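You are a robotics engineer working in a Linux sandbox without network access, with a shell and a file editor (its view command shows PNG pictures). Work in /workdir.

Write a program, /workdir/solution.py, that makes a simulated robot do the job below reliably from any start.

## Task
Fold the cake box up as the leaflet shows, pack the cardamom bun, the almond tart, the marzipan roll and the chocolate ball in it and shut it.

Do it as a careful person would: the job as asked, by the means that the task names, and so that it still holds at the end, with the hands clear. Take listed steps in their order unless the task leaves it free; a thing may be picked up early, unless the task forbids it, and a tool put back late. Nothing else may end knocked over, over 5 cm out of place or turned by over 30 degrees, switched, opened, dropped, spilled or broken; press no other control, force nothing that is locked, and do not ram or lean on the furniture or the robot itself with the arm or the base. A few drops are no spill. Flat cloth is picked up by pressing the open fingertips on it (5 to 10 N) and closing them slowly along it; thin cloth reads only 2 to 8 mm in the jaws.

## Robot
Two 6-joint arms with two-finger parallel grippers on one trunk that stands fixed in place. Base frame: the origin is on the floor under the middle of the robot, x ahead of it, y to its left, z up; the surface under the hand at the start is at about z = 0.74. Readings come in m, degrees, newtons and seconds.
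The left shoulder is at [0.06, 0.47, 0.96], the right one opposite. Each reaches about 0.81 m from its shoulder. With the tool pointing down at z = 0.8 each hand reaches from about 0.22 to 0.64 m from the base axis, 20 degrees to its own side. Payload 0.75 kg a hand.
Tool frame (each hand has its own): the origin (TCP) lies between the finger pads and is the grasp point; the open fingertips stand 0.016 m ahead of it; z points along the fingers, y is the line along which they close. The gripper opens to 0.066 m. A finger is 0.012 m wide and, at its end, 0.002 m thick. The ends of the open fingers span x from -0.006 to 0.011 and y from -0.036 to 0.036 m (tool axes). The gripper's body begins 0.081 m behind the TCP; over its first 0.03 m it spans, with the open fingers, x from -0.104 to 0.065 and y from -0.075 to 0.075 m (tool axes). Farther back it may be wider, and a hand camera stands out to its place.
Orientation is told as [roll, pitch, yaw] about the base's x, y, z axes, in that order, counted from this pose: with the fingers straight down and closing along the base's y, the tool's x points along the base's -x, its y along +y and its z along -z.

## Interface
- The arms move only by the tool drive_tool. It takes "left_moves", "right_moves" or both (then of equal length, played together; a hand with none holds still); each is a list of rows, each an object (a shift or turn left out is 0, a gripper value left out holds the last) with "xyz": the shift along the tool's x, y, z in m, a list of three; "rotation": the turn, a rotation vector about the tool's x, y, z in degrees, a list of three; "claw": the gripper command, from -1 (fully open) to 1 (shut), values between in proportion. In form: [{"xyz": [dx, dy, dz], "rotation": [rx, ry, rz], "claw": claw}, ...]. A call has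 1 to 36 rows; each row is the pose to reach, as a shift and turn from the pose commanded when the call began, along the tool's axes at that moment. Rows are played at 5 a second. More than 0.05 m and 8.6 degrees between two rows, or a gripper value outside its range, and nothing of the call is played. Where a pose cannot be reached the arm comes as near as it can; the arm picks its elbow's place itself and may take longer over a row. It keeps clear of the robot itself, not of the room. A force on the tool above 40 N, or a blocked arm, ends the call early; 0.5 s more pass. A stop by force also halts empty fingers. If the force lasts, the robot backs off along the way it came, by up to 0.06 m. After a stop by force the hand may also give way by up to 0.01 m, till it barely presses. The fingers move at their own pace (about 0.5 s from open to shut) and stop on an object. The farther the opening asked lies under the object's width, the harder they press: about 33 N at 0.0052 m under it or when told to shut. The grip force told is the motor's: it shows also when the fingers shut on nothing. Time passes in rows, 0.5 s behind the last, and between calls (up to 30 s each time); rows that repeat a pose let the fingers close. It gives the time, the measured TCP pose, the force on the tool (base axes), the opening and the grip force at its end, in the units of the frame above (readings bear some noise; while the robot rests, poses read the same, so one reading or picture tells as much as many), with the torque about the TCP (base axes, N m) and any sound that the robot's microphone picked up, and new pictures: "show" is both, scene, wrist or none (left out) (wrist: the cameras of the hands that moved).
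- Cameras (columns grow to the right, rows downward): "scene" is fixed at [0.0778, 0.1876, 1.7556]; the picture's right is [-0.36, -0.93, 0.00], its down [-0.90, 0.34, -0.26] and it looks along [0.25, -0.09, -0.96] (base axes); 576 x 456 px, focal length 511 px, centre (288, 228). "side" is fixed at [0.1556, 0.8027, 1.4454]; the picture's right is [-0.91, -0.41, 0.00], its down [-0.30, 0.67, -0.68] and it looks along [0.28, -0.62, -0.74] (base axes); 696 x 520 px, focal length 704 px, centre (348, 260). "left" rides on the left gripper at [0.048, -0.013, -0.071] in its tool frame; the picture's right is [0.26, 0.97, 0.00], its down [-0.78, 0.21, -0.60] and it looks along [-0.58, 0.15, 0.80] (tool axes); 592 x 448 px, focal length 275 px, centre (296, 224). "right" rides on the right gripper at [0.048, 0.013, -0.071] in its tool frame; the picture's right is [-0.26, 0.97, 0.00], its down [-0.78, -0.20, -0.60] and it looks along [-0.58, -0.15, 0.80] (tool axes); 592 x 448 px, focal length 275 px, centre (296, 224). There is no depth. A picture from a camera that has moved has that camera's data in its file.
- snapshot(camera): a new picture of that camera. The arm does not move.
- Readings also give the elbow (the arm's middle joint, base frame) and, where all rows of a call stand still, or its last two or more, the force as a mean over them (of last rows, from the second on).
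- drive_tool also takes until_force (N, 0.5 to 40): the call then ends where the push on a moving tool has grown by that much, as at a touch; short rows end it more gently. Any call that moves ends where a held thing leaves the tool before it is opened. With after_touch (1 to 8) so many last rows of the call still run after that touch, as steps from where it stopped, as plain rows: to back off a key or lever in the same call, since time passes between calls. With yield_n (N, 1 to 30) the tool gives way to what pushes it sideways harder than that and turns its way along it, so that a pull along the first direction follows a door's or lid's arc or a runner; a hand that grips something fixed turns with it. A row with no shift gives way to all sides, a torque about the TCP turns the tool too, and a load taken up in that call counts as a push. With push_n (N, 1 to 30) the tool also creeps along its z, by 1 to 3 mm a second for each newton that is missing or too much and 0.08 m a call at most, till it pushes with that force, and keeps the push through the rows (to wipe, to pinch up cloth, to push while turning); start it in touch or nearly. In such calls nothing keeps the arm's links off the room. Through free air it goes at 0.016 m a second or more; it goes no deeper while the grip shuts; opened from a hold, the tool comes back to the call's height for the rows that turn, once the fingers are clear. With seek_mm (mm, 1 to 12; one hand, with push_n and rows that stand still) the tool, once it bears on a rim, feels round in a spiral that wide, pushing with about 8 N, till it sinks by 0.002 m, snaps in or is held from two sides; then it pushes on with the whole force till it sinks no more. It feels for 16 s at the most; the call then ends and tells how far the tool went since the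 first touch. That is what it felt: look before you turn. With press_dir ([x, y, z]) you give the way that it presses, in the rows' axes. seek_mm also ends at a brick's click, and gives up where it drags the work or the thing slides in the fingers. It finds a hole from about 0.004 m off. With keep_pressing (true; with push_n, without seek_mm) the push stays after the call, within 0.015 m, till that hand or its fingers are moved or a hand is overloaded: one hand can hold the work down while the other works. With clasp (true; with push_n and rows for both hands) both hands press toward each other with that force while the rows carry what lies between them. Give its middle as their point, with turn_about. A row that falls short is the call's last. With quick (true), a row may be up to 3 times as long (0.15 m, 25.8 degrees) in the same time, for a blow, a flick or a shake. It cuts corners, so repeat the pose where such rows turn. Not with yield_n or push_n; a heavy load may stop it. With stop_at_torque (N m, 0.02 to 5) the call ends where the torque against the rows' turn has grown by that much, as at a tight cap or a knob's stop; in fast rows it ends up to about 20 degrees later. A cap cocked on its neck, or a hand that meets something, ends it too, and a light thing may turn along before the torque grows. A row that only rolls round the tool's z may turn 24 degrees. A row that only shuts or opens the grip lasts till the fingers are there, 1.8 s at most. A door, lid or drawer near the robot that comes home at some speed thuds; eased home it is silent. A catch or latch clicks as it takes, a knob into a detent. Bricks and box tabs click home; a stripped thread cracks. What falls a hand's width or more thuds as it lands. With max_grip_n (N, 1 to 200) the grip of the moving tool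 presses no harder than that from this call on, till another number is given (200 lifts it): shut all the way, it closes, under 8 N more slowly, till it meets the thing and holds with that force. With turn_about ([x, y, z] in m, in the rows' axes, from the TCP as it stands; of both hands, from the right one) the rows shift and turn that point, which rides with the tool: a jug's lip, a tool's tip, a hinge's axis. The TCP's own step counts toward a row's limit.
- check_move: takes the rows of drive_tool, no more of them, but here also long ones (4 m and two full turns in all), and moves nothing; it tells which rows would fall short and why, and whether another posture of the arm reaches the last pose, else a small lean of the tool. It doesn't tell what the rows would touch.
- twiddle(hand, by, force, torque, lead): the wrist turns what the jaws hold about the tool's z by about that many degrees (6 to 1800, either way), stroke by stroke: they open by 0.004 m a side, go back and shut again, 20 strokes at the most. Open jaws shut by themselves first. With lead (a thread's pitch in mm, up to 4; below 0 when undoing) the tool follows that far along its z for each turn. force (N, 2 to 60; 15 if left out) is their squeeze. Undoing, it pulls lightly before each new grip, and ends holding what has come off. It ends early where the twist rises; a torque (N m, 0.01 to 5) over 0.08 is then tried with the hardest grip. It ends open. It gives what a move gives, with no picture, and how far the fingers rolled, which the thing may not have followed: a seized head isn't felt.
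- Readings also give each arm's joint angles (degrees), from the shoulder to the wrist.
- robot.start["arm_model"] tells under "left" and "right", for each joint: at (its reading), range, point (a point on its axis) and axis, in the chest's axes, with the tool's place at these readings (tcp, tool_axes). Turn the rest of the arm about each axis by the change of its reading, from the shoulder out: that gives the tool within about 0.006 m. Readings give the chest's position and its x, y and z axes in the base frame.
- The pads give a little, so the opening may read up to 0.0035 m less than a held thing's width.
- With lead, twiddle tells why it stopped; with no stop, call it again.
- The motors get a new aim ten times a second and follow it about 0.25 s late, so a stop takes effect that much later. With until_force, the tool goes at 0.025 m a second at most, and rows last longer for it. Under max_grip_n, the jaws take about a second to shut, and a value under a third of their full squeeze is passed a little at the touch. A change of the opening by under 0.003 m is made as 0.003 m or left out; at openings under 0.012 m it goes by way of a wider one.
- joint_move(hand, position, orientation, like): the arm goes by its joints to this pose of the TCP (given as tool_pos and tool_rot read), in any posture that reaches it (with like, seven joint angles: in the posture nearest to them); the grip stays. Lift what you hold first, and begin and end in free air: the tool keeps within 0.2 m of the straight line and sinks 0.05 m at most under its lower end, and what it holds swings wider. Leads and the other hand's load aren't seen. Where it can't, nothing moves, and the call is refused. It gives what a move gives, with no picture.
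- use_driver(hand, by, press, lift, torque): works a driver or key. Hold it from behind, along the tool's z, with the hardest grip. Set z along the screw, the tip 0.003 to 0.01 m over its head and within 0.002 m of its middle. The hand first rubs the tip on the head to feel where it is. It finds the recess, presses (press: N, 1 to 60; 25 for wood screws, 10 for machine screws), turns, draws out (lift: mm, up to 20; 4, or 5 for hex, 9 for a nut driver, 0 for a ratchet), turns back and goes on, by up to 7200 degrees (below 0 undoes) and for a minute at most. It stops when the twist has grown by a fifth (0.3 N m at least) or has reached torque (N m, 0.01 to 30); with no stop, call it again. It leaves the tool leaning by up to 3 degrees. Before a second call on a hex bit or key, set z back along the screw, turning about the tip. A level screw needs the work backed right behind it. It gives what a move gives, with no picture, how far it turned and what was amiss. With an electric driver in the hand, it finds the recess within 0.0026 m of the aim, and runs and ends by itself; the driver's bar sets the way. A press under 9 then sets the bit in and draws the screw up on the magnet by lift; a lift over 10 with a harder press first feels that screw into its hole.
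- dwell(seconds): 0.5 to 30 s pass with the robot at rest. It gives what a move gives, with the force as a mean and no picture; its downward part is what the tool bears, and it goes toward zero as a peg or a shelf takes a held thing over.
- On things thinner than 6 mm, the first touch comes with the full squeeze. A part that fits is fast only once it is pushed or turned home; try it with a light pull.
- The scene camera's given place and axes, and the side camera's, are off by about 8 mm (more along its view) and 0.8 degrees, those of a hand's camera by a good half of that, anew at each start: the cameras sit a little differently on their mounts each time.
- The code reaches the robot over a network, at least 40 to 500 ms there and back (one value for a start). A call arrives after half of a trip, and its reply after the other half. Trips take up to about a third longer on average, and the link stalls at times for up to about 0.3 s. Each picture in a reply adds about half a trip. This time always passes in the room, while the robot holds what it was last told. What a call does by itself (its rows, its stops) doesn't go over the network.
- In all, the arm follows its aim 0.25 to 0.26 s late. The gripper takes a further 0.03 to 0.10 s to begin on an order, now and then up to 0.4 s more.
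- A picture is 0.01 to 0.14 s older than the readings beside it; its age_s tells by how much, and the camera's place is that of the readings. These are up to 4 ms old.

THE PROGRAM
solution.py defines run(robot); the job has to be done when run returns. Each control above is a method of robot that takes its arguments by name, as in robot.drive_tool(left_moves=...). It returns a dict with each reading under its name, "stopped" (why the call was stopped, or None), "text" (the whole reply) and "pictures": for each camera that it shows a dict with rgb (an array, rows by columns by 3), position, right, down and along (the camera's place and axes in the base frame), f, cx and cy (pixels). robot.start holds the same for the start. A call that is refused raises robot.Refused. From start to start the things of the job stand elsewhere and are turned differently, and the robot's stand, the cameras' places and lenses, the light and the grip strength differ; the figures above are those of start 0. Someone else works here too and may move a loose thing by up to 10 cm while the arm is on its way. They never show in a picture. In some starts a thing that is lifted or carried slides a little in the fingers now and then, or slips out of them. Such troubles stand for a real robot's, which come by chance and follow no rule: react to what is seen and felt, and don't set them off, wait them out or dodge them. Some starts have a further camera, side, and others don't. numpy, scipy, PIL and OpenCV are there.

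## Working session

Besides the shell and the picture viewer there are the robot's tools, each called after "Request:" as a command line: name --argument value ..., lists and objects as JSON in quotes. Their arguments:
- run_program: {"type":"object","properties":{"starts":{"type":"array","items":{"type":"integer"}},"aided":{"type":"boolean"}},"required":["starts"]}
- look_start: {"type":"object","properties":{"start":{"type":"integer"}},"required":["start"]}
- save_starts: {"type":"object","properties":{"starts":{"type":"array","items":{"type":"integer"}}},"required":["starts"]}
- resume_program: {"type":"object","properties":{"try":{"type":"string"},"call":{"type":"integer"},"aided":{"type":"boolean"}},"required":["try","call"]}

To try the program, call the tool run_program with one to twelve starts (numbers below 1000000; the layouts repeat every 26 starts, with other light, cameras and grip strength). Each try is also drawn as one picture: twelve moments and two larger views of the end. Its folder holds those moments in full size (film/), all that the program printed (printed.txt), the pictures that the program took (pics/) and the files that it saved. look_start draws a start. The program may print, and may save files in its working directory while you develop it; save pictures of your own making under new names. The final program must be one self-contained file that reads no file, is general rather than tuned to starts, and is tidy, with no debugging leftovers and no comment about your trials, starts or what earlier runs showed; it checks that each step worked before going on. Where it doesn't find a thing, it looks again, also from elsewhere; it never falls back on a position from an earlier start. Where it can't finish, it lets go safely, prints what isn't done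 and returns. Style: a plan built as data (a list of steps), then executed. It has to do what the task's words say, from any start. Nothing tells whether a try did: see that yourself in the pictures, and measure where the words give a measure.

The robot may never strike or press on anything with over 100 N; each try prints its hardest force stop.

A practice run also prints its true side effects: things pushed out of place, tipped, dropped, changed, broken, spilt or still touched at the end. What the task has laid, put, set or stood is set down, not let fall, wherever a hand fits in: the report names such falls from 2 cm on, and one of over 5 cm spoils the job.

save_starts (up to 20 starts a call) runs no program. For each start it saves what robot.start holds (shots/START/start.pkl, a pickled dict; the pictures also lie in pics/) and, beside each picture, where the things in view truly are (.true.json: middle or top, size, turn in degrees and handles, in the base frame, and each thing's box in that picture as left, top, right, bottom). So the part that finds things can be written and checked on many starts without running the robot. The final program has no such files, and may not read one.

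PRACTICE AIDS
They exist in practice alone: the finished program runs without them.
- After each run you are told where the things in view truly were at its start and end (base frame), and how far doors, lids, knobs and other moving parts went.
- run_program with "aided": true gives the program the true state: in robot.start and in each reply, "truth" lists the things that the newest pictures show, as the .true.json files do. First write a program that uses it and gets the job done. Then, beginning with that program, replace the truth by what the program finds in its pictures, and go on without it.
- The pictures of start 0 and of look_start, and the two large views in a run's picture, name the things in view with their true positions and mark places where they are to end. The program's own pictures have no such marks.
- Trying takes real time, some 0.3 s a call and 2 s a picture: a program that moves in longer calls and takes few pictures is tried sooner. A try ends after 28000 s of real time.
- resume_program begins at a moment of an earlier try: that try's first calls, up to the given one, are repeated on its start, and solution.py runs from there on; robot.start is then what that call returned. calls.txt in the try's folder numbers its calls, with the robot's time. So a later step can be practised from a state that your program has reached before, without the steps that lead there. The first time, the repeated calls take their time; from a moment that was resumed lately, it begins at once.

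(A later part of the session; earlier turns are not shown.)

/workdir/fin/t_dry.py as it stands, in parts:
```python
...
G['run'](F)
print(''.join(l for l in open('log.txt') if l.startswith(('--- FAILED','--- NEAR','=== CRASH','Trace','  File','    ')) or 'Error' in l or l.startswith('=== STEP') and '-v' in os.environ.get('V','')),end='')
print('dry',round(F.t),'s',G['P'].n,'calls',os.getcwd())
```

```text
truly, parts that move: cake box left side turns from 90 (shut) to 0 (open) degrees: 0 at the start, 0 to 152.4 on the way, 89.9 at the end; cake box left front ear turns from 90 (shut) to 0 (open) degrees: -0 at the start, -49.9 to 150 on the way, 89.6 at the end; cake box left back ear turns from 90 (shut) to 0 (open) degrees: 0 at the start, -49.8 to 168.7 on the way, 94.9 at the end; cake box front wall turns from 90 (shut) to 0 (open) degrees: -0 at the start, -0.1 to 91.1 on the way, 89.6 at the end; cake box wall top turns from 90 (shut) to 0 (open) degrees: -0 at the start, -0.1 to 97 on the way, 80 at the end; cake box inner wall turns from 90 (shut) to 0 (open) degrees: -0 at the start, -0.1 to 110.2 on the way, 99.1 at the end; cake box back wall turns from 90 (shut) to 0 (open) degrees: -0 at the start, -1.3 to 90.6 on the way, 40.6 at the end; cake box left lid wing turns from 90 (shut) to 0 (open) degrees: 0 at the start, 0 to 148.1 on the way, 82.3 at the end
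Could not pack the almond tart: the box has been moved.
Not done: pack the almond tart; pack the marzipan roll; pack the chocolate ball; shut the lid

start 138: the program ran to its end; ended at 2097 s after 1815 calls; force stops 26, the hardest at 55 N; side effects: none; picture: runs/082_start138/film.png
truly, at the start (base frame, m): cake box middle [0.25, 0.158, 0.741], turned 34.0 degrees; cardamom bun middle [0.334, -0.184, 0.757], turned -96.0 degrees; cake box inside top [0.249, 0.159, 0.743], turned 34.0 degrees; almond tart middle [0.417, -0.276, 0.757], turned -12.0 degrees; marzipan roll middle [0.427, -0.19, 0.756], turned -1.0 degrees; chocolate ball middle [0.323, -0.267, 0.759], turned -96.0 degrees; cake tray middle [0.377, -0.229, 0.745], turned -96.0 degrees; cake box front wall middle [0.308, 0.072, 0.741], turned to -0.0 degrees (shut 90.0, open 0.0); cake box wall top middle [0.324, 0.047, 0.741], turned to -0.0 degrees (shut 90.0, open 0.0); cake box inner wall middle [0.341, 0.023, 0.741], turned to -0.0 degrees (shut 90.0, open 0.0); cake box left front ear middle [0.209, 0.007, 0.741], turned to -0.0 degrees (shut 90.0, open 0.0); cake box left side middle [0.152, 0.092, 0.741], turned to 0.0 degrees (shut 90.0, open 0.0); cake box right front ear middle [0.405, 0.138, 0.741], turned to -0.0 degrees (shut 90.0, open 0.0); cake box right side middle [0.348, 0.224, 0.741], turned to -0.0 degrees (shut 90.0, open 0.0); cake box back wall middle [0.192, 0.243, 0.741], turned to -0.0 degrees (shut 90.0, open 0.0); cake box right back ear middle [0.29, 0.309, 0.741], turned to 0.0 degrees (shut 90.0, open 0.0)
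truly, at the end (base frame, m): cake box middle [0.334, 0.046, 0.741], turned -4.0 degrees; cardamom bun middle [0.359, 0.067, 0.756], turned -19.0 degrees; cake box inside top [0.334, 0.047, 0.743], turned -4.0 degrees; almond tart middle [0.314, 0.028, 0.756], turned -98.0 degrees; marzipan roll middle [0.385, 0.027, 0.755], turned 60.0 degrees; chocolate ball middle [0.286, 0.073, 0.758], turned -135.0 degrees; cake box lid flap middle [0.345, 0.19, 0.934], turned to 52.1 degrees (shut 90.0, open 0.0); cake box lid middle [0.345, 0.18, 0.848], turned to 25.2 degrees (shut 90.0, open 0.0); cake box left lid wing middle [0.256, 0.169, 0.858], turned to 89.7 degrees (shut 90.0, open 0.0); cake tray middle [0.377, -0.229, 0.745], turned -96.0 degrees; cake box right lid wing middle [0.441, 0.158, 0.857], turned to 58.0 degrees (shut 90.0, open 0.0); cake box back wall middle [0.342, 0.14, 0.761], turned to 46.8 degrees (shut 90.0, open 0.0); cake box left back ear middle [0.278, 0.122, 0.768], turned to 93.3 degrees (shut 90.0, open 0.0); cake box wall top middle [0.329, -0.028, 0.795], turned to 87.4 degrees (shut 90.0, open 0.0); cake box right back ear middle [0.402, 0.111, 0.768], turned to 95.7 degrees (shut 90.0, open 0.0); cake box front wall middle [0.329, -0.031, 0.768], turned to 89.5 degrees (shut 90.0, open 0.0)
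truly, parts that move: cake box front wall turns from 90 (shut) to 0 (open) degrees: -0 at the start, -0.7 to 90.6 on the way, 89.5 at the end; cake box wall top turns from 90 (shut) to 0 (open) degrees: -0 at the start, -0.2 to 97.7 on the way, 87.4 at the end; cake box inner wall turns from 90 (shut) to 0 (open) degrees: -0 at the start, -0 to 109.4 on the way, 91.8 at the end; cake box left front ear turns from 90 (shut) to 0 (open) degrees: -0 at the start, -50.7 to 148.7 on the way, 89.6 at the end; cake box left side turns from 90 (shut) to 0 (open) degrees: 0 at the start, 0 to 152.6 on the way, 89.9 at the end; cake box right front ear turns from 90 (shut) to 0 (open) degrees: -0 at the start, -37.3 to 146.9 on the way, 89.6 at the end; cake box right side turns from 90 (shut) to 0 (open) degrees: -0 at the start, -0 to 149.1 on the way, 89.1 at the end; cake box back wall turns from 90 (shut) to 0 (open) degrees: -0 at the start, -0.5 to 91.5 on the way, 46.8 at the end
Could not shut the lid: the lid does not go down.
Not done: shut the lid

start 139: the program ran to its end; ended at 1326 s after 1258 calls; force stops 15, the hardest at 58 N; side effects: cake box flap is still touched; picture: runs/082_start139/film.png
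truly, at the start (base frame, m): cake box middle [0.248, 0.113, 0.741], turned 30.0 degrees; cardamom bun middle [0.299, -0.331, 0.757], turned 22.0 degrees; cake box inside top [0.247, 0.114, 0.743], turned 30.0 degrees; almond tart middle [0.341, -0.214, 0.757], turned 106.0 degrees; marzipan roll middle [0.26, -0.246, 0.756], turned 117.0 degrees; chocolate ball middle [0.377, -0.302, 0.759], turned 22.0 degrees; cake box front wall middle [0.299, 0.023, 0.741], turned to -0.0 degrees (shut 90.0, open 0.0); cake box wall top middle [0.314, -0.003, 0.741], turned to -0.0 degrees (shut 90.0, open 0.0); cake box inner wall middle [0.329, -0.028, 0.741], turned to -0.0 degrees (shut 90.0, open 0.0); cake box left front ear middle [0.197, -0.035, 0.741], turned to -0.0 degrees (shut 90.0, open 0.0); cake tray middle [0.318, -0.272, 0.745], turned 22.0 degrees; cake box right front ear middle [0.402, 0.083, 0.741], turned to -0.0 degrees (shut 90.0, open 0.0); cake box left side middle [0.146, 0.054, 0.741], turned to 0.0 degrees (shut 90.0, open 0.0); cake box right side middle [0.351, 0.172, 0.741], turned to -0.0 degrees (shut 90.0, open 0.0); cake box leaflet middle [0.59, 0.03, 0.873], turned -93.0 degrees; cake box back wall middle [0.197, 0.203, 0.741], turned to -0.0 degrees (shut 90.0, open 0.0)
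truly, at the end (base frame, m): cake box middle [0.392, 0.592, 0.852], turned 134.0 degrees; cardamom bun middle [0.299, -0.331, 0.757], turned 22.0 degrees; cake box inside top [0.392, 0.59, 0.853], turned 134.0 degrees; almond tart middle [0.341, -0.214, 0.757], turned 106.0 degrees; marzipan roll middle [0.26, -0.246, 0.756], turned 117.0 degrees; chocolate ball middle [0.377, -0.302, 0.759], turned 22.0 degrees; cake box right back ear middle [0.334, 0.532, 0.971], turned to 0.1 degrees (shut 90.0, open 0.0); cake box back wall middle [0.349, 0.5, 0.874], turned to 0.2 degrees (shut 90.0, open 0.0); cake box lid middle [0.273, 0.474, 0.853], turned to -70.9 degrees (shut 90.0, open 0.0); cake box lid flap middle [0.195, 0.453, 0.829], turned to 61.1 degrees (shut 90.0, open 0.0); cake box left back ear middle [0.407, 0.456, 0.798], turned to -1.3 degrees (shut 90.0, open 0.0); cake box left lid wing middle [0.306, 0.423, 0.769], turned to 38.8 degrees (shut 90.0, open 0.0); cake tray middle [0.318, -0.272, 0.745], turned 22.0 degrees; cake box left side middle [0.45, 0.546, 0.777], turned to 66.8 degrees (shut 90.0, open 0.0); cake box front wall middle [0.435, 0.683, 0.83], turned to 1.0 degrees (shut 90.0, open 0.0); cake box wall top middle [0.447, 0.709, 0.824], turned to 1.0 degrees (shut 90.0, open 0.0)
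truly, parts that move: cake box front wall turns from 90 (shut) to 0 (open) degrees: -0 at the start, -0.1 to 1 on the way, 1 at the end; cake box wall top turns from 90 (shut) to 0 (open) degrees: -0 at the start, -0.2 to 1.1 on the way, 1 at the end; cake box inner wall turns from 90 (shut) to 0 (open) degrees: -0 at the start, -0 to 0.2 on the way, 0.1 at the end; cake box left front ear turns from 90 (shut) to 0 (open) degrees: -0 at the start, -1.4 to 6.3 on the way, 1.2 at the end; cake box right front ear turns from 90 (shut) to 0 (open) degrees: -0 at the start, -0.1 to 0.1 on the way, -0 at the end; cake box left side turns from 90 (shut) to 0 (open) degrees: 0 at the start, 0 to 133.1 on the way, 66.8 at the end; cake box right side turns from 90 (shut) to 0 (open) degrees: -0 at the start, -0 to 125.8 on the way, 71 at the end; cake box back wall turns from 90 (shut) to 0 (open) degrees: -0 at the start, -10.8 to 0.8 on the way, 0.2 at the end
Could not fold the left wing up: the box has been moved.
Not done: fold the left wing up; fold the inner wall up; fold the left side up; turn the left back ear in; turn the left front ear in; fold the right side up; turn the right back ear in; turn the right front ear in; lift the front wall; roll the inner wall over and click it home; set the back ears square; raise the back wall and lid; pack the cardamom bun; pack the almond tart; pack the marzipan roll; pack the chocolate ball; shut the lid

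start 142: the program ran to its end; ended at 1995 s after 1748 calls; force stops 10, the hardest at 40 N; side effects: none; picture: runs/082_start142/film.png
truly, at the start (base frame, m): cake box middle [0.292, 0.198, 0.741], turned 27.0 degrees; cardamom bun middle [0.425, -0.267, 0.757], turned 18.0 degrees; cake box inside top [0.291, 0.2, 0.743], turned 27.0 degrees; almond tart middle [0.476, -0.154, 0.757], turned 102.0 degrees; marzipan roll middle [0.394, -0.179, 0.756], turned 113.0 degrees; chocolate ball middle [0.505, -0.245, 0.759], turned 18.0 degrees; cake box front wall middle [0.339, 0.107, 0.741], turned to -0.0 degrees (shut 90.0, open 0.0); cake box wall top middle [0.353, 0.08, 0.741], turned to -0.0 degrees (shut 90.0, open 0.0); cake box inner wall middle [0.366, 0.054, 0.741], turned to -0.0 degrees (shut 90.0, open 0.0); cake tray middle [0.449, -0.21, 0.745], turned 18.0 degrees; cake box left front ear middle [0.234, 0.053, 0.741], turned to -0.0 degrees (shut 90.0, open 0.0); cake box right front ear middle [0.444, 0.161, 0.741], turned to -0.0 degrees (shut 90.0, open 0.0); cake box left side middle [0.187, 0.144, 0.741], turned to 0.0 degrees (shut 90.0, open 0.0); cake box right side middle [0.397, 0.253, 0.741], turned to -0.0 degrees (shut 90.0, open 0.0); cake box back wall middle [0.245, 0.29, 0.741], turned to -0.0 degrees (shut 90.0, open 0.0); cake box left back ear middle [0.14, 0.235, 0.741], turned to 0.0 degrees (shut 90.0, open 0.0)
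truly, at the end (base frame, m): cake box middle [0.333, 0.114, 0.741], turned -5.0 degrees; cardamom bun middle [0.357, 0.145, 0.756], turned 119.0 degrees; cake box inside top [0.333, 0.116, 0.743], turned -5.0 degrees; almond tart middle [0.307, 0.1, 0.756], turned 81.0 degrees; marzipan roll middle [0.369, -0.2, 0.756], turned 110.0 degrees; chocolate ball middle [0.507, -0.242, 0.759], turned 20.0 degrees; cake box lid flap middle [0.352, 0.326, 0.898], turned to 61.2 degrees (shut 90.0, open 0.0); cake box left lid wing middle [0.259, 0.277, 0.843], turned to 87.6 degrees (shut 90.0, open 0.0); cake box lid middle [0.348, 0.281, 0.826], turned to 4.5 degrees (shut 90.0, open 0.0); cake box right lid wing middle [0.434, 0.262, 0.843], turned to 88.5 degrees (shut 90.0, open 0.0); cake box back wall middle [0.342, 0.211, 0.759], turned to 40.3 degrees (shut 90.0, open 0.0); cake box left back ear middle [0.278, 0.19, 0.768], turned to 94.9 degrees (shut 90.0, open 0.0); cake tray middle [0.448, -0.209, 0.745], turned 20.0 degrees; cake box right back ear middle [0.401, 0.179, 0.768], turned to 94.9 degrees (shut 90.0, open 0.0); cake box left side middle [0.242, 0.122, 0.768], turned to 90.3 degrees (shut 90.0, open 0.0); cake box right side middle [0.424, 0.106, 0.768], turned to 90.0 degrees (shut 90.0, open 0.0)
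truly, parts that move: cake box front wall turns from 90 (shut) to 0 (open) degrees: -0 at the start, -0.7 to 91.7 on the way, 89.5 at the end; cake box wall top turns from 90 (shut) to 0 (open) degrees: -0 at the start, -0.2 to 97.7 on the way, 80.5 at the end; cake box inner wall turns from 90 (shut) to 0 (open) degrees: -0 at the start, -0 to 109.5 on the way, 98.6 at the end; cake box left front ear turns from 90 (shut) to 0 (open) degrees: -0 at the start, -50.4 to 148.4 on the way, 89.6 at the end; cake box right front ear turns from 90 (shut) to 0 (open) degrees: -0 at the start, -30.1 to 144.3 on the way, 89.6 at the end; cake box left side turns from 90 (shut) to 0 (open) degrees: 0 at the start, 0 to 152.4 on the way, 90.3 at the end; cake box right side turns from 90 (shut) to 0 (open) degrees: -0 at the start, -0 to 147.4 on the way, 90 at the end; cake box back wall turns from 90 (shut) to 0 (open) degrees: -0 at the start, -0.8 to 90.6 on the way, 40.3 at the end
Could not pack the marzipan roll: it slipped from the fingers.
Not done: pack the marzipan roll; pack the chocolate ball; shut the lid

start 143: the program ran to its end; ended at 1626 s after 1657 calls; force stops 15, the hardest at 52 N; side effects: cake bun broken; cake bun was dropped, not set down; cardamom bun was let fall 7 cm into its place; picture: runs/082_start143/film.png
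truly, at the start (base frame, m): cake box middle [0.285, 0.204, 0.741], turned 21.0 degrees; cardamom bun middle [0.377, -0.101, 0.757], turned -104.0 degrees; cake box inside top [0.285, 0.206, 0.743], turned 21.0 degrees; almond tart middle [0.446, -0.203, 0.757], turned -20.0 degrees; marzipan roll middle [0.468, -0.12, 0.756], turned -9.0 degrees; chocolate ball middle [0.354, -0.18, 0.759], turned -104.0 degrees; cake box right side middle [0.395, 0.247, 0.741], turned to -0.0 degrees (shut 90.0, open 0.0); cake box right front ear middle [0.432, 0.152, 0.741], turned to -0.0 degrees (shut 90.0, open 0.0); cake box front wall middle [0.323, 0.108, 0.741], turned to -0.0 degrees (shut 90.0, open 0.0); cake box wall top middle [0.334, 0.08, 0.741], turned to -0.0 degrees (shut 90.0, open 0.0); cake box right back ear middle [0.358, 0.343, 0.741], turned to 0.0 degrees (shut 90.0, open 0.0); cake box inner wall middle [0.344, 0.053, 0.741], turned to -0.0 degrees (shut 90.0, open 0.0); cake box back wall middle [0.248, 0.3, 0.741], turned to -0.0 degrees (shut 90.0, open 0.0); cake tray middle [0.413, -0.151, 0.745], turned -104.0 degrees; cake box left side middle [0.175, 0.161, 0.741], turned to -0.0 degrees (shut 90.0, open 0.0); cake box left front ear middle [0.213, 0.066, 0.741], turned to -0.0 degrees (shut 90.0, open 0.0)
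truly, at the end (base frame, m): cake box middle [0.34, 0.121, 0.741], turned -4.0 degrees; cardamom bun middle [0.369, 0.0, 0.752], turned -81.0 degrees; cake box inside top [0.34, 0.123, 0.743], turned -4.0 degrees; almond tart middle [0.446, -0.204, 0.757], turned -20.0 degrees; marzipan roll middle [0.468, -0.12, 0.756], turned -9.0 degrees; chocolate ball middle [0.354, -0.181, 0.759], turned -104.0 degrees; cake box lid flap middle [0.356, 0.333, 0.899], turned to 58.9 degrees (shut 90.0, open 0.0); cake box left lid wing middle [0.263, 0.283, 0.843], turned to 85.4 degrees (shut 90.0, open 0.0); cake box lid middle [0.352, 0.288, 0.827], turned to 5.0 degrees (shut 90.0, open 0.0); cake box right lid wing middle [0.438, 0.269, 0.843], turned to 90.8 degrees (shut 90.0, open 0.0); cake box back wall middle [0.347, 0.218, 0.759], turned to 40.3 degrees (shut 90.0, open 0.0); cake box left back ear middle [0.283, 0.199, 0.768], turned to 89.5 degrees (shut 90.0, open 0.0); cake tray middle [0.413, -0.151, 0.745], turned -104.0 degrees; cake box right back ear middle [0.407, 0.186, 0.768], turned to 95.8 degrees (shut 90.0, open 0.0); cake box left side middle [0.248, 0.128, 0.768], turned to 89.2 degrees (shut 90.0, open 0.0); cake box right side middle [0.431, 0.114, 0.768], turned to 89.9 degrees (shut 90.0, open 0.0)
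truly, parts that move: cake box right side turns from 90 (shut) to 0 (open) degrees: -0 at the start, -0 to 148.6 on the way, 89.9 at the end; cake box right front ear turns from 90 (shut) to 0 (open) degrees: -0 at the start, -35 to 147.4 on the way, 89.6 at the end; cake box front wall turns from 90 (shut) to 0 (open) degrees: -0 at the start, -1.2 to 90.9 on the way, 89.5 at the end; cake box wall top turns from 90 (shut) to 0 (open) degrees: -0 at the start, -0.1 to 97.1 on the way, 80.9 at the end; cake box right back ear turns from 90 (shut) to 0 (open) degrees: 0 at the start, -35 to 172 on the way, 95.8 at the end; cake box inner wall turns from 90 (shut) to 0 (open) degrees: -0 at the start, -0 to 110.3 on the way, 98.2 at the end; cake box back wall turns from 90 (shut) to 0 (open) degrees: -0 at the start, -1.1 to 90.5 on the way, 40.3 at the end; cake box left side turns from 90 (shut) to 0 (open) degrees: -0 at the start, -0 to 146.2 on the way, 89.2 at the end
Could not pack the cardamom bun: the box has been moved.
Not done: pack the cardamom bun; pack the almond tart; pack the marzipan roll; pack the chocolate ball; shut the lid

start 144: the program ran to its end; ended at 2090 s after 2193 calls; force stops 12, the hardest at 57 N; side effects: none; picture: runs/082_start144/film.png
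truly, at the start (base frame, m): cake box middle [0.299, 0.22, 0.741], turned -16.0 degrees; cardamom bun middle [0.405, -0.109, 0.757], turned -121.0 degrees; cake box inside top [0.3, 0.221, 0.743], turned -16.0 degrees; almond tart middle [0.442, -0.227, 0.757], turned -37.0 degrees; marzipan roll middle [0.487, -0.153, 0.756], turned -26.0 degrees; chocolate ball middle [0.36, -0.179, 0.759], turned -121.0 degrees; cake box front wall middle [0.271, 0.12, 0.741], turned to -0.0 degrees (shut 90.0, open 0.0); cake box wall top middle [0.263, 0.092, 0.741], turned to -0.0 degrees (shut 90.0, open 0.0); cake box right front ear middle [0.385, 0.089, 0.741], turned to -0.0 degrees (shut 90.0, open 0.0); cake box inner wall middle [0.255, 0.063, 0.741], turned to -0.0 degrees (shut 90.0, open 0.0); cake tray middle [0.425, -0.167, 0.745], turned -121.0 degrees; cake box right side middle [0.413, 0.188, 0.741], turned to -0.0 degrees (shut 90.0, open 0.0); cake box left front ear middle [0.158, 0.153, 0.741], turned to -0.0 degrees (shut 90.0, open 0.0); cake box leaflet middle [0.589, 0.221, 0.873], turned -96.0 degrees; cake box left side middle [0.185, 0.252, 0.741], turned to -0.0 degrees (shut 90.0, open 0.0); cake box back wall middle [0.327, 0.319, 0.741], turned to -0.0 degrees (shut 90.0, open 0.0)
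truly, at the end (base frame, m): cake box middle [0.322, -0.235, 0.761], turned -127.0 degrees; cardamom bun middle [0.405, -0.109, 0.757], turned -121.0 degrees; cake box inside top [0.323, -0.236, 0.763], turned -127.0 degrees; almond tart middle [0.444, -0.227, 0.757], turned -36.0 degrees; marzipan roll middle [0.487, -0.153, 0.756], turned -26.0 degrees; chocolate ball middle [0.361, -0.179, 0.759], turned -119.0 degrees; cake box right back ear middle [0.343, -0.337, 0.774], turned to 79.8 degrees (shut 90.0, open 0.0); cake box right side middle [0.264, -0.312, 0.769], turned to 86.8 degrees (shut 90.0, open 0.0); cake box inner wall middle [0.25, -0.194, 0.815], turned to 66.2 degrees (shut 90.0, open 0.0); cake box right front ear middle [0.22, -0.244, 0.777], turned to 84.8 degrees (shut 90.0, open 0.0); cake box left back ear middle [0.419, -0.237, 0.8], turned to 79.8 degrees (shut 90.0, open 0.0); cake box back wall middle [0.404, -0.297, 0.76], turned to 1.0 degrees (shut 90.0, open 0.0); cake box wall top middle [0.23, -0.177, 0.807], turned to 50.1 degrees (shut 90.0, open 0.0); cake box left side middle [0.374, -0.167, 0.806], turned to 87.2 degrees (shut 90.0, open 0.0); cake box front wall middle [0.245, -0.182, 0.783], turned to 51.4 degrees (shut 90.0, open 0.0); cake box right lid wing middle [0.431, -0.43, 0.761], turned to 87.1 degrees (shut 90.0, open 0.0)
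truly, parts that move: cake box front wall turns from 90 (shut) to 0 (open) degrees: -0 at the start, -0.2 to 92.7 on the way, 51.4 at the end; cake box wall top turns from 90 (shut) to 0 (open) degrees: -0 at the start, -0.3 to 97.9 on the way, 50.1 at the end; cake box right front ear turns from 90 (shut) to 0 (open) degrees: -0 at the start, -29 to 143.1 on the way, 84.8 at the end; cake box inner wall turns from 90 (shut) to 0 (open) degrees: -0 at the start, -0 to 124.4 on the way, 66.2 at the end; cake box right side turns from 90 (shut) to 0 (open) degrees: -0 at the start, -0 to 147 on the way, 86.8 at the end; cake box left front ear turns from 90 (shut) to 0 (open) degrees: -0 at the start, -27.9 to 147.6 on the way, 85.1 at the end; cake box left side turns from 90 (shut) to 0 (open) degrees: -0 at the start, -0 to 146.4 on the way, 87.2 at the end; cake box back wall turns from 90 (shut) to 0 (open) degrees: -0 at the start, -0.5 to 15.5 on the way, 1 at the end
Could not raise the back wall and lid: the box has been moved.
Not done: raise the back wall and lid; pack the cardamom bun; pack the almond tart; pack the marzipan roll; pack the chocolate ball; shut the lid

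start 148: the program ran to its end; ended at 1949 s after 2080 calls; force stops 25, the hardest at 57 N; side effects: none; picture: runs/082_start148/film.png
truly, at the start (base frame, m): cake box middle [0.305, 0.243, 0.741], turned 20.0 degrees; cardamom bun middle [0.441, -0.22, 0.757], turned 50.0 degrees; cake box inside top [0.304, 0.245, 0.743], turned 20.0 degrees; almond tart middle [0.423, -0.098, 0.757], turned 134.0 degrees; marzipan roll middle [0.367, -0.163, 0.756], turned 145.0 degrees; chocolate ball middle [0.496, -0.158, 0.759], turned 50.0 degrees; cake box front wall middle [0.34, 0.146, 0.741], turned to -0.0 degrees (shut 90.0, open 0.0); cake box wall top middle [0.35, 0.118, 0.741], turned to -0.0 degrees (shut 90.0, open 0.0); cake box right front ear middle [0.451, 0.187, 0.741], turned to -0.0 degrees (shut 90.0, open 0.0); cake box inner wall middle [0.36, 0.09, 0.741], turned to -0.0 degrees (shut 90.0, open 0.0); cake box right side middle [0.416, 0.283, 0.741], turned to -0.0 degrees (shut 90.0, open 0.0); cake box left front ear middle [0.229, 0.107, 0.741], turned to -0.0 degrees (shut 90.0, open 0.0); cake box leaflet middle [0.617, 0.242, 0.873], turned -106.0 degrees; cake box left side middle [0.194, 0.203, 0.741], turned to -0.0 degrees (shut 90.0, open 0.0); cake box back wall middle [0.27, 0.34, 0.741], turned to -0.0 degrees (shut 90.0, open 0.0); cake box right back ear middle [0.381, 0.38, 0.741], turned to 0.0 degrees (shut 90.0, open 0.0)
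truly, at the end (base frame, m): cake box middle [0.331, 0.114, 0.742], turned -5.0 degrees; cardamom bun middle [0.441, -0.224, 0.757], turned 50.0 degrees; cake box inside top [0.332, 0.116, 0.743], turned -5.0 degrees; almond tart middle [0.424, -0.102, 0.757], turned 134.0 degrees; marzipan roll middle [0.368, -0.167, 0.756], turned 145.0 degrees; chocolate ball middle [0.497, -0.163, 0.759], turned 50.0 degrees; cake box lid flap middle [0.358, 0.396, 0.761], turned to 59.9 degrees (shut 90.0, open 0.0); cake box left lid wing middle [0.263, 0.326, 0.762], turned to 87.7 degrees (shut 90.0, open 0.0); cake box lid middle [0.35, 0.314, 0.741], turned to 0.0 degrees (shut 90.0, open 0.0); cake box right lid wing middle [0.437, 0.309, 0.762], turned to 89.4 degrees (shut 90.0, open 0.0); cake box left back ear middle [0.276, 0.197, 0.769], turned to 81.1 degrees (shut 90.0, open 0.0); cake box back wall middle [0.341, 0.217, 0.742], turned to -0.0 degrees (shut 90.0, open 0.0); cake tray middle [0.431, -0.164, 0.745], turned 50.0 degrees; cake box right back ear middle [0.402, 0.186, 0.769], turned to 79.5 degrees (shut 90.0, open 0.0); cake box left side middle [0.24, 0.123, 0.768], turned to 88.6 degrees (shut 90.0, open 0.0); cake box inner wall middle [0.319, -0.013, 0.783], turned to 62.4 degrees (shut 90.0, open 0.0)
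truly, parts that move: cake box front wall turns from 90 (shut) to 0 (open) degrees: -0 at the start, -0.1 to 90.6 on the way, 12.5 at the end; cake box wall top turns from 90 (shut) to 0 (open) degrees: -0 at the start, -0.3 to 60.4 on the way, 28.9 at the end; cake box right front ear turns from 90 (shut) to 0 (open) degrees: -0 at the start, -33.2 to 144.8 on the way, 81.9 at the end; cake box inner wall turns from 90 (shut) to 0 (open) degrees: -0 at the start, -0 to 127 on the way, 62.4 at the end; cake box right side turns from 90 (shut) to 0 (open) degrees: -0 at the start, -0 to 148.2 on the way, 87.4 at the end; cake box left front ear turns from 90 (shut) to 0 (open) degrees: -0 at the start, -46.7 to 148 on the way, 73.4 at the end; cake box left side turns from 90 (shut) to 0 (open) degrees: -0 at the start, -0 to 152.3 on the way, 88.6 at the end; cake box back wall turns from 90 (shut) to 0 (open) degrees: -0 at the start, -0.3 to 0.4 on the way, -0 at the end
Could not roll the inner wall over and click it home: it did not stay.
Not done: roll the inner wall over and click it home; set the back ears square; raise the back wall and lid; pack the cardamom bun; pack the almond tart; pack the marzipan roll; pack the chocolate ball; shut the lid

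start 150: the program ran to its end; ended at 3058 s after 2939 calls; force stops 39, the hardest at 53 N; side effects: none; picture: runs/082_start150/film.png
truly, at the start (base frame, m): cake box middle [0.445, 0.101, 0.741], turned -2.0 degrees; cardamom bun middle [0.516, -0.186, 0.757], turned 178.0 degrees; cake box inside top [0.445, 0.103, 0.743], turned -2.0 degrees; almond tart middle [0.429, -0.275, 0.757], turned -98.0 degrees; marzipan roll middle [0.516, -0.279, 0.756], turned -87.0 degrees; chocolate ball middle [0.433, -0.18, 0.759], turned 178.0 degrees; cake tray middle [0.474, -0.232, 0.745], turned 178.0 degrees; cake box left side middle [0.327, 0.104, 0.741], turned to -0.0 degrees (shut 90.0, open 0.0); cake box left front ear middle [0.324, 0.002, 0.741], turned to -0.0 degrees (shut 90.0, open 0.0); cake box left back ear middle [0.33, 0.207, 0.741], turned to 0.0 degrees (shut 90.0, open 0.0); cake box front wall middle [0.442, -0.002, 0.741], turned to -0.0 degrees (shut 90.0, open 0.0); cake box back wall middle [0.448, 0.204, 0.741], turned to -0.0 degrees (shut 90.0, open 0.0); cake box wall top middle [0.441, -0.032, 0.741], turned to -0.0 degrees (shut 90.0, open 0.0); cake box inner wall middle [0.44, -0.062, 0.741], turned to -0.0 degrees (shut 90.0, open 0.0); cake box right side middle [0.563, 0.097, 0.741], turned to -0.0 degrees (shut 90.0, open 0.0); cake box left lid wing middle [0.344, 0.309, 0.741], turned to 0.0 degrees (shut 90.0, open 0.0)
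truly, at the end (base frame, m): cake box middle [0.341, 0.107, 0.742], turned -5.0 degrees; cardamom bun middle [0.516, -0.186, 0.757], turned 178.0 degrees; cake box inside top [0.341, 0.108, 0.743], turned -5.0 degrees; almond tart middle [0.429, -0.275, 0.757], turned -98.0 degrees; marzipan roll middle [0.516, -0.279, 0.756], turned -87.0 degrees; chocolate ball middle [0.433, -0.18, 0.759], turned 178.0 degrees; cake box right front ear middle [0.397, 0.024, 0.769], turned to 82.5 degrees (shut 90.0, open 0.0); cake box right side middle [0.432, 0.098, 0.768], turned to 88.7 degrees (shut 90.0, open 0.0); cake box inner wall middle [0.329, -0.019, 0.782], turned to 67.9 degrees (shut 90.0, open 0.0); cake box left front ear middle [0.271, 0.037, 0.769], turned to 85.6 degrees (shut 90.0, open 0.0); cake box right back ear middle [0.411, 0.18, 0.769], turned to 77.2 degrees (shut 90.0, open 0.0); cake box front wall middle [0.331, 0.004, 0.747], turned to 12.7 degrees (shut 90.0, open 0.0); cake box left side middle [0.249, 0.115, 0.768], turned to 88.8 degrees (shut 90.0, open 0.0); cake box wall top middle [0.329, -0.024, 0.755], turned to 26.5 degrees (shut 90.0, open 0.0); cake box left back ear middle [0.285, 0.19, 0.769], turned to 80.7 degrees (shut 90.0, open 0.0); cake box back wall middle [0.35, 0.209, 0.742], turned to 0.0 degrees (shut 90.0, open 0.0)
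truly, parts that move: cake box left side turns from 90 (shut) to 0 (open) degrees: -0 at the start, -0 to 152.3 on the way, 88.8 at the end; cake box left front ear turns from 90 (shut) to 0 (open) degrees: -0 at the start, -50.9 to 153.6 on the way, 85.6 at the end; cake box left back ear turns from 90 (shut) to 0 (open) degrees: 0 at the start, -50.9 to 144.5 on the way, 80.7 at the end; cake box front wall turns from 90 (shut) to 0 (open) degrees: -0 at the start, -0.1 to 91.2 on the way, 12.7 at the end; cake box back wall turns from 90 (shut) to 0 (open) degrees: -0 at the start, -0.7 to 12 on the way, 0 at the end; cake box wall top turns from 90 (shut) to 0 (open) degrees: -0 at the start, -0.3 to 60.8 on the way, 26.5 at the end; cake box inner wall turns from 90 (shut) to 0 (open) degrees: -0 at the start, -0 to 134.7 on the way, 67.9 at the end; cake box right side turns from 90 (shut) to 0 (open) degrees: -0 at the start, -0 to 148.8 on the way, 88.7 at the end

start 151: the program ran to its end; ended at 2390 s after 2432 calls; force stops 24, the hardest at 58 N; side effects: none; picture: runs/082_start151/film.png
truly, at the start (base frame, m): cake box middle [0.33, 0.185, 0.741], turned 33.0 degrees; cardamom bun middle [0.325, -0.263, 0.757], turned 23.0 degrees; cake box inside top [0.329, 0.187, 0.743], turned 33.0 degrees; almond tart middle [0.366, -0.146, 0.757], turned 107.0 degrees; marzipan roll middle [0.286, -0.179, 0.756], turned 118.0 degrees; chocolate ball middle [0.403, -0.234, 0.759], turned 23.0 degrees; cake tray middle [0.344, -0.204, 0.745], turned 23.0 degrees; cake box front wall middle [0.387, 0.099, 0.741], turned to -0.0 degrees (shut 90.0, open 0.0); cake box wall top middle [0.403, 0.074, 0.741], turned to -0.0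 degrees (shut 90.0, open 0.0); cake box left front ear middle [0.288, 0.035, 0.741], turned to -0.0 degrees (shut 90.0, open 0.0); cake box inner wall middle [0.419, 0.049, 0.741], turned to -0.0 degrees (shut 90.0, open 0.0); cake box left side middle [0.231, 0.121, 0.741], turned to 0.0 degrees (shut 90.0, open 0.0); cake box right front ear middle [0.485, 0.164, 0.741], turned to -0.0 degrees (shut 90.0, open 0.0); cake box right side middle [0.429, 0.25, 0.741], turned to -0.0 degrees (shut 90.0, open 0.0); cake box back wall middle [0.274, 0.272, 0.741], turned to -0.0 degrees (shut 90.0, open 0.0); cake box left back ear middle [0.175, 0.206, 0.741], turned to 0.0 degrees (shut 90.0, open 0.0)
truly, at the end (base frame, m): cake box middle [0.353, 0.149, 0.742], turned -1.0 degrees; cardamom bun middle [0.325, -0.263, 0.757], turned 23.0 degrees; cake box inside top [0.353, 0.15, 0.743], turned -1.0 degrees; almond tart middle [0.366, -0.146, 0.757], turned 107.0 degrees; marzipan roll middle [0.286, -0.179, 0.756], turned 118.0 degrees; chocolate ball middle [0.403, -0.234, 0.759], turned 23.0 degrees; cake box left lid wing middle [0.268, 0.355, 0.762], turned to 86.0 degrees (shut 90.0, open 0.0); cake box lid flap middle [0.358, 0.437, 0.757], turned to 45.9 degrees (shut 90.0, open 0.0); cake box lid middle [0.356, 0.35, 0.741], turned to 0.2 degrees (shut 90.0, open 0.0); cake box right lid wing middle [0.443, 0.352, 0.762], turned to 89.8 degrees (shut 90.0, open 0.0); cake box left back ear middle [0.29, 0.228, 0.77], turned to 81.2 degrees (shut 90.0, open 0.0); cake tray middle [0.344, -0.204, 0.745], turned 23.0 degrees; cake box back wall middle [0.354, 0.252, 0.742], turned to -0.3 degrees (shut 90.0, open 0.0); cake box right back ear middle [0.417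, 0.226, 0.769], turned to 79.9 degrees (shut 90.0, open 0.0); cake box left side middle [0.26, 0.15, 0.768], turned to 86.8 degrees (shut 90.0, open 0.0); cake box right side middle [0.445, 0.147, 0.768], turned to 88.8 degrees (shut 90.0, open 0.0)
truly, parts that move: cake box front wall turns from 90 (shut) to 0 (open) degrees: -0 at the start, -0.1 to 90.5 on the way, 13.3 at the end; cake box wall top turns from 90 (shut) to 0 (open) degrees: -0 at the start, -0.4 to 59.8 on the way, 33 at the end; cake box left front ear turns from 90 (shut) to 0 (open) degrees: -0 at the start, -31.2 to 148 on the way, 67.3 at the end; cake box inner wall turns from 90 (shut) to 0 (open) degrees: -0 at the start, -0 to 129.9 on the way, 73.8 at the end; cake box left side turns from 90 (shut) to 0 (open) degrees: 0 at the start, 0 to 150 on the way, 86.8 at the end; cake box right front ear turns from 90 (shut) to 0 (open) degrees: -0 at the start, -49.6 to 144.8 on the way, 81.9 at the end; cake box right side turns from 90 (shut) to 0 (open) degrees: -0 at the start, -0 to 152.5 on the way, 88.8 at the end; cake box back wall turns from 90 (shut) to 0 (open) degrees: -0 at the start, -0.6 to 0.6 on the way, -0.3 at the end
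Could not roll the inner wall over and click it home: the box does not look as it should.
Not done: roll the inner wall over and click it home; set the back ears square; raise the back wall and lid; pack the cardamom bun; pack the almond tart; pack the marzipan roll; pack the chocolate ball; shut the lid

start 154: the program ran to its end; ended at 1610 s after 1770 calls; force stops 28, the hardest at 56 N; side effects: none; picture: runs/082_start154/film.png
truly, at the start (base frame, m): cake box middle [0.418, 0.211, 0.741], turned -3.0 degrees; cardamom bun middle [0.446, -0.153, 0.757], turned 175.0 degrees; cake box inside top [0.418, 0.213, 0.743], turned -3.0 degrees; almond tart middle [0.355, -0.238, 0.757], turned -101.0 degrees; marzipan roll middle [0.441, -0.246, 0.756], turned -90.0 degrees; chocolate ball middle [0.363, -0.143, 0.759], turned 175.0 degrees; cake box left front ear middle [0.294, 0.115, 0.741], turned to -0.0 degrees (shut 90.0, open 0.0); cake box front wall middle [0.412, 0.108, 0.741], turned to -0.0 degrees (shut 90.0, open 0.0); cake box wall top middle [0.41, 0.078, 0.741], turned to -0.0 degrees (shut 90.0, open 0.0); cake tray middle [0.402, -0.197, 0.745], turned 175.0 degrees; cake box inner wall middle [0.409, 0.049, 0.741], turned to -0.0 degrees (shut 90.0, open 0.0); cake box left side middle [0.3, 0.218, 0.741], turned to -0.0 degrees (shut 90.0, open 0.0); cake box right front ear middle [0.53, 0.102, 0.741], turned to -0.0 degrees (shut 90.0, open 0.0); cake box left back ear middle [0.305, 0.32, 0.741], turned to 0.0 degrees (shut 90.0, open 0.0); cake box right side middle [0.536, 0.205, 0.741], turned to -0.0 degrees (shut 90.0, open 0.0); cake box back wall middle [0.423, 0.314, 0.741], turned to -0.0 degrees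 (shut 90.0, open 0.0)
truly, at the end (base frame, m): cake box middle [0.313, 0.032, 0.742], turned -4.0 degrees; cardamom bun middle [0.446, -0.153, 0.757], turned 175.0 degrees; cake box inside top [0.314, 0.033, 0.743], turned -4.0 degrees; almond tart middle [0.355, -0.238, 0.757], turned -101.0 degrees; marzipan roll middle [0.441, -0.246, 0.756], turned -90.0 degrees; chocolate ball middle [0.363, -0.143, 0.759], turned 175.0 degrees; cake box lid flap middle [0.336, 0.316, 0.759], turned to 54.4 degrees (shut 90.0, open 0.0); cake box left lid wing middle [0.241, 0.242, 0.762], turned to 86.4 degrees (shut 90.0, open 0.0); cake box lid middle [0.329, 0.232, 0.741], turned to 0.0 degrees (shut 90.0, open 0.0); cake tray middle [0.402, -0.197, 0.745], turned 175.0 degrees; cake box right lid wing middle [0.418, 0.229, 0.762], turned to 85.2 degrees (shut 90.0, open 0.0); cake box wall top middle [0.305, -0.078, 0.787], turned to 31.8 degrees (shut 90.0, open 0.0); cake box inner wall middle [0.307, -0.054, 0.8], turned to 74.6 degrees (shut 90.0, open 0.0); cake box left back ear middle [0.256, 0.115, 0.769], turned to 79.9 degrees (shut 90.0, open 0.0); cake box back wall middle [0.321, 0.135, 0.742], turned to -0.0 degrees (shut 90.0, open 0.0); cake box front wall middle [0.306, -0.061, 0.763], turned to 52.0 degrees (shut 90.0, open 0.0)
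truly, parts that move: cake box left front ear turns from 90 (shut) to 0 (open) degrees: -0 at the start, -37.5 to 147.9 on the way, 86 at the end; cake box front wall turns from 90 (shut) to 0 (open) degrees: -0 at the start, -0.1 to 90.5 on the way, 52 at the end; cake box wall top turns from 90 (shut) to 0 (open) degrees: -0 at the start, -0.7 to 59 on the way, 31.8 at the end; cake box inner wall turns from 90 (shut) to 0 (open) degrees: -0 at the start, -0 to 130.1 on the way, 74.6 at the end; cake box left side turns from 90 (shut) to 0 (open) degrees: -0 at the start, -0 to 149.2 on the way, 88.2 at the end; cake box right front ear turns from 90 (shut) to 0 (open) degrees: -0 at the start, -35.4 to 144 on the way, 86.9 at the end; cake box left back ear turns from 90 (shut) to 0 (open) degrees: 0 at the start, -37.5 to 143.6 on the way, 79.9 at the end; cake box right side turns from 90 (shut) to 0 (open) degrees: -0 at the start, -0 to 150.1 on the way, 89.4 at the end
Could not roll the inner wall over and click it home: it did not stay.
Not done: roll the inner wall over and click it home; set the back ears square; raise the back wall and lid; pack the cardamom bun; pack the almond tart; pack the marzipan roll; pack the chocolate ball; shut the lid
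```

```bash
cd /workdir && for d in $(ls -d runs/* | tail -12); do echo "## $(basename $d) $(grep -c '^STOP' $d/log.txt) stops; $(grep '^=== STEP' $d/log.txt | awk '{printf "%s:%s ", $3, substr($NF,2)}')"; grep -E '^=== (CRASH|HALT)|FAILED' $d/log.txt | sed -E 's/<run.*//; s/--- FAILED//' | cut -c1-130 | head -8; done
```

```text
## 082_start130 29 stops; 0:0 1:94 2:437 3:718 4:905 5:1113 6:1417 7:1567 8:1644 9:1693 10:1734 11:1792 12:1836 13:1884 14:1962 
 1771 Failed the right hand is caught ease<clinch<roll_front<lock_front
## 082_start133 23 stops; 0:0 1:83 2:1090 3:1399 4:1642 5:1815 6:2037 7:2078 8:2195 9:2240 10:2275 11:2340 12:2376 13:2416 14:2465 
 2401 Failed the box does not look as it should look<carry<roll_front<lock_front
 2438 Moved the box has been moved glance<land<hold_down<hold_floor<roll_front
 2475 Moved the box has been moved glance<land<hold_down<hold_floor<roll_front
 2498 Moved the box has been moved glance<land<hold_down<hold_floor<roll_front
## 082_start136 16 stops; 0:0 1:76 2:821 3:1060 4:1163 5:1287 6:1484 7:1547 8:1644 9:1682 10:1713 11:1768 12:1801 13:1836 14:1880 15:1978 16:2027 17:2095 18:2138 
 2243 Moved the box has been moved glance<pack
 2281 Moved the box has been moved glance<pack
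 2319 Moved the box has been moved glance<pack
 2357 Moved the box has been moved glance<pack
 2395 Moved the box has been moved glance<pack
 2433 Moved the box has been moved glance<pack
 2471 Moved the box has been moved glance<pack
## 082_start138 26 stops; 0:0 1:80 2:396 3:584 4:716 5:836 6:981 7:1040 8:1143 9:1184 10:1217 11:1273 12:1306 13:1346 14:1394 15:1500 16:1554 17:1627 18:1673 19:1723 20:1797 21:1933 
 555 Unreachable the left hand would fall short play<fold_over<bend
 556 Unreachable the left hand would fall short play<<genexpr><ease<let_go
 1598 Failed it has been moved pack
 1658 Moved the box has been moved glance<pack
 1714 Moved the box has been moved glance<tip_lid_over<shut_lid
 1724 Moved the box has been moved glance<tip_lid_over<shut_lid
 1734 Moved the box has been moved glance<tip_lid_over<shut_lid
 1791 Failed the lid does not go down lower<tuck_flap<<genexpr><shut_lid
## 082_start139 15 stops; 0:0 1:82 2:422 3:698 4:921 5:1054 
 1196 Failed the box is nowhere to be seen find<look<unseat<lever_up<bend
 1212 Failed the box is nowhere to be seen find<look<survey
 1216 Moved the box has been moved glance<land<seat<lever_up<bend
 1234 Failed the box is nowhere to be seen find<look<survey
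 1238 Moved the box has been moved glance<land<seat<lever_up<bend
 1256 Failed the box is nowhere to be seen find<look<survey
## 082_start142 12 stops; 0:0 1:76 2:274 3:526 4:630 5:754 6:914 7:978 8:1033 9:1070 10:1102 11:1139 12:1170 13:1205 14:1265 15:1373 16:1422 17:1485 18:1527 19:1571 
 1542 Moved the box has been moved glance<pack
 1580 Moved the box has been moved glance<pack
 1618 Moved the box has been moved glance<pack
 1656 Failed it slipped from the fingers pack
 1684 Failed it slipped from the fingers pack
 1712 Failed it slipped from the fingers pack
 1738 Failed it slipped from the fingers pack
## 082_start143 18 stops; 0:0 1:70 2:260 3:407 4:523 5:625 6:748 7:782 8:832 9:868 10:896 11:931 12:969 13:1020 14:1059 15:1148 16:1194 17:1252 
 1421 Moved the box has been moved glance<pack
 1457 Moved the box has been moved glance<pack
 1493 Failed it slipped from the fingers pack
 1523 Moved the box has been moved glance<pack
 1561 Moved the box has been moved glance<pack
 1599 Moved the box has been moved glance<pack
 1637 Moved the box has been moved glance<pack
## 082_start144 14 stops; 0:0 1:73 2:446 3:777 4:872 5:1016 6:1189 7:1238 8:1295 9:1331 10:1360 11:1411 12:1437 13:1469 14:1510 15:1868 16:1942 
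 825 Unreachable the left hand would fall short play<lever_up<bend
 1947 Failed the box is nowhere to be seen find<look<survey<roll_front<lock_front
 1963 Failed the box is nowhere to be seen find<look<survey
 1971 Moved the box has been moved glance<land<lock_front
 1991 Failed the box is nowhere to be seen find<look<survey
 1999 Moved the box has been moved glance<land<lock_front
 2019 Failed the box is nowhere to be seen find<look<survey
 2027 Moved the box has been moved glance<land<lock_front
## 082_start148 27 stops; 0:0 1:73 2:371 3:642 4:761 5:899 6:1044 7:1143 8:1300 9:1335 10:1365 11:1416 12:1444 13:1477 14:1518 
 660 Unreachable the left hand would fall short play<fold_over<bend
 661 Unreachable the left hand would fall short play<<genexpr><ease<let_go
 2064 Unreachable the right hand would fall short play<build<clinch<roll_front<lock_front
## 082_start150 41 stops; 0:0 1:81 2:1107 3:1465 4:1786 5:1956 6:2288 7:2327 8:2436 9:2482 10:2517 11:2620 12:2655 13:2693 14:2740 
 1249 Unreachable the left hand would fall short play<unseat<pinch_up<bend
 1283 Unreachable the left hand would fall short play<lever_up<bend
 2781 Failed the right hand is caught ease<clinch<roll_front<lock_front
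=== HALT 2939 3057.2
## 082_start151 25 stops; 0:0 1:77 2:718 3:984 4:1143 5:1288 6:1638 7:1682 8:1741 9:1782 10:1813 11:1890 12:1920 13:1959 14:2018 
 2313 Moved the box has been moved glance<land<press_ridge<lock_front
 2327 Moved the box has been moved glance<land<lock_front
 2368 Failed the box does not look as it should look<carry<place<roll_front<lock_front
 2419 Failed the box does not look as it should look<carry<roll_front<lock_front
## 082_start154 28 stops; 0:0 1:70 2:248 3:452 4:544 5:666 6:836 7:877 8:928 9:963 10:995 11:1066 12:1093 13:1125 14:1182 
```

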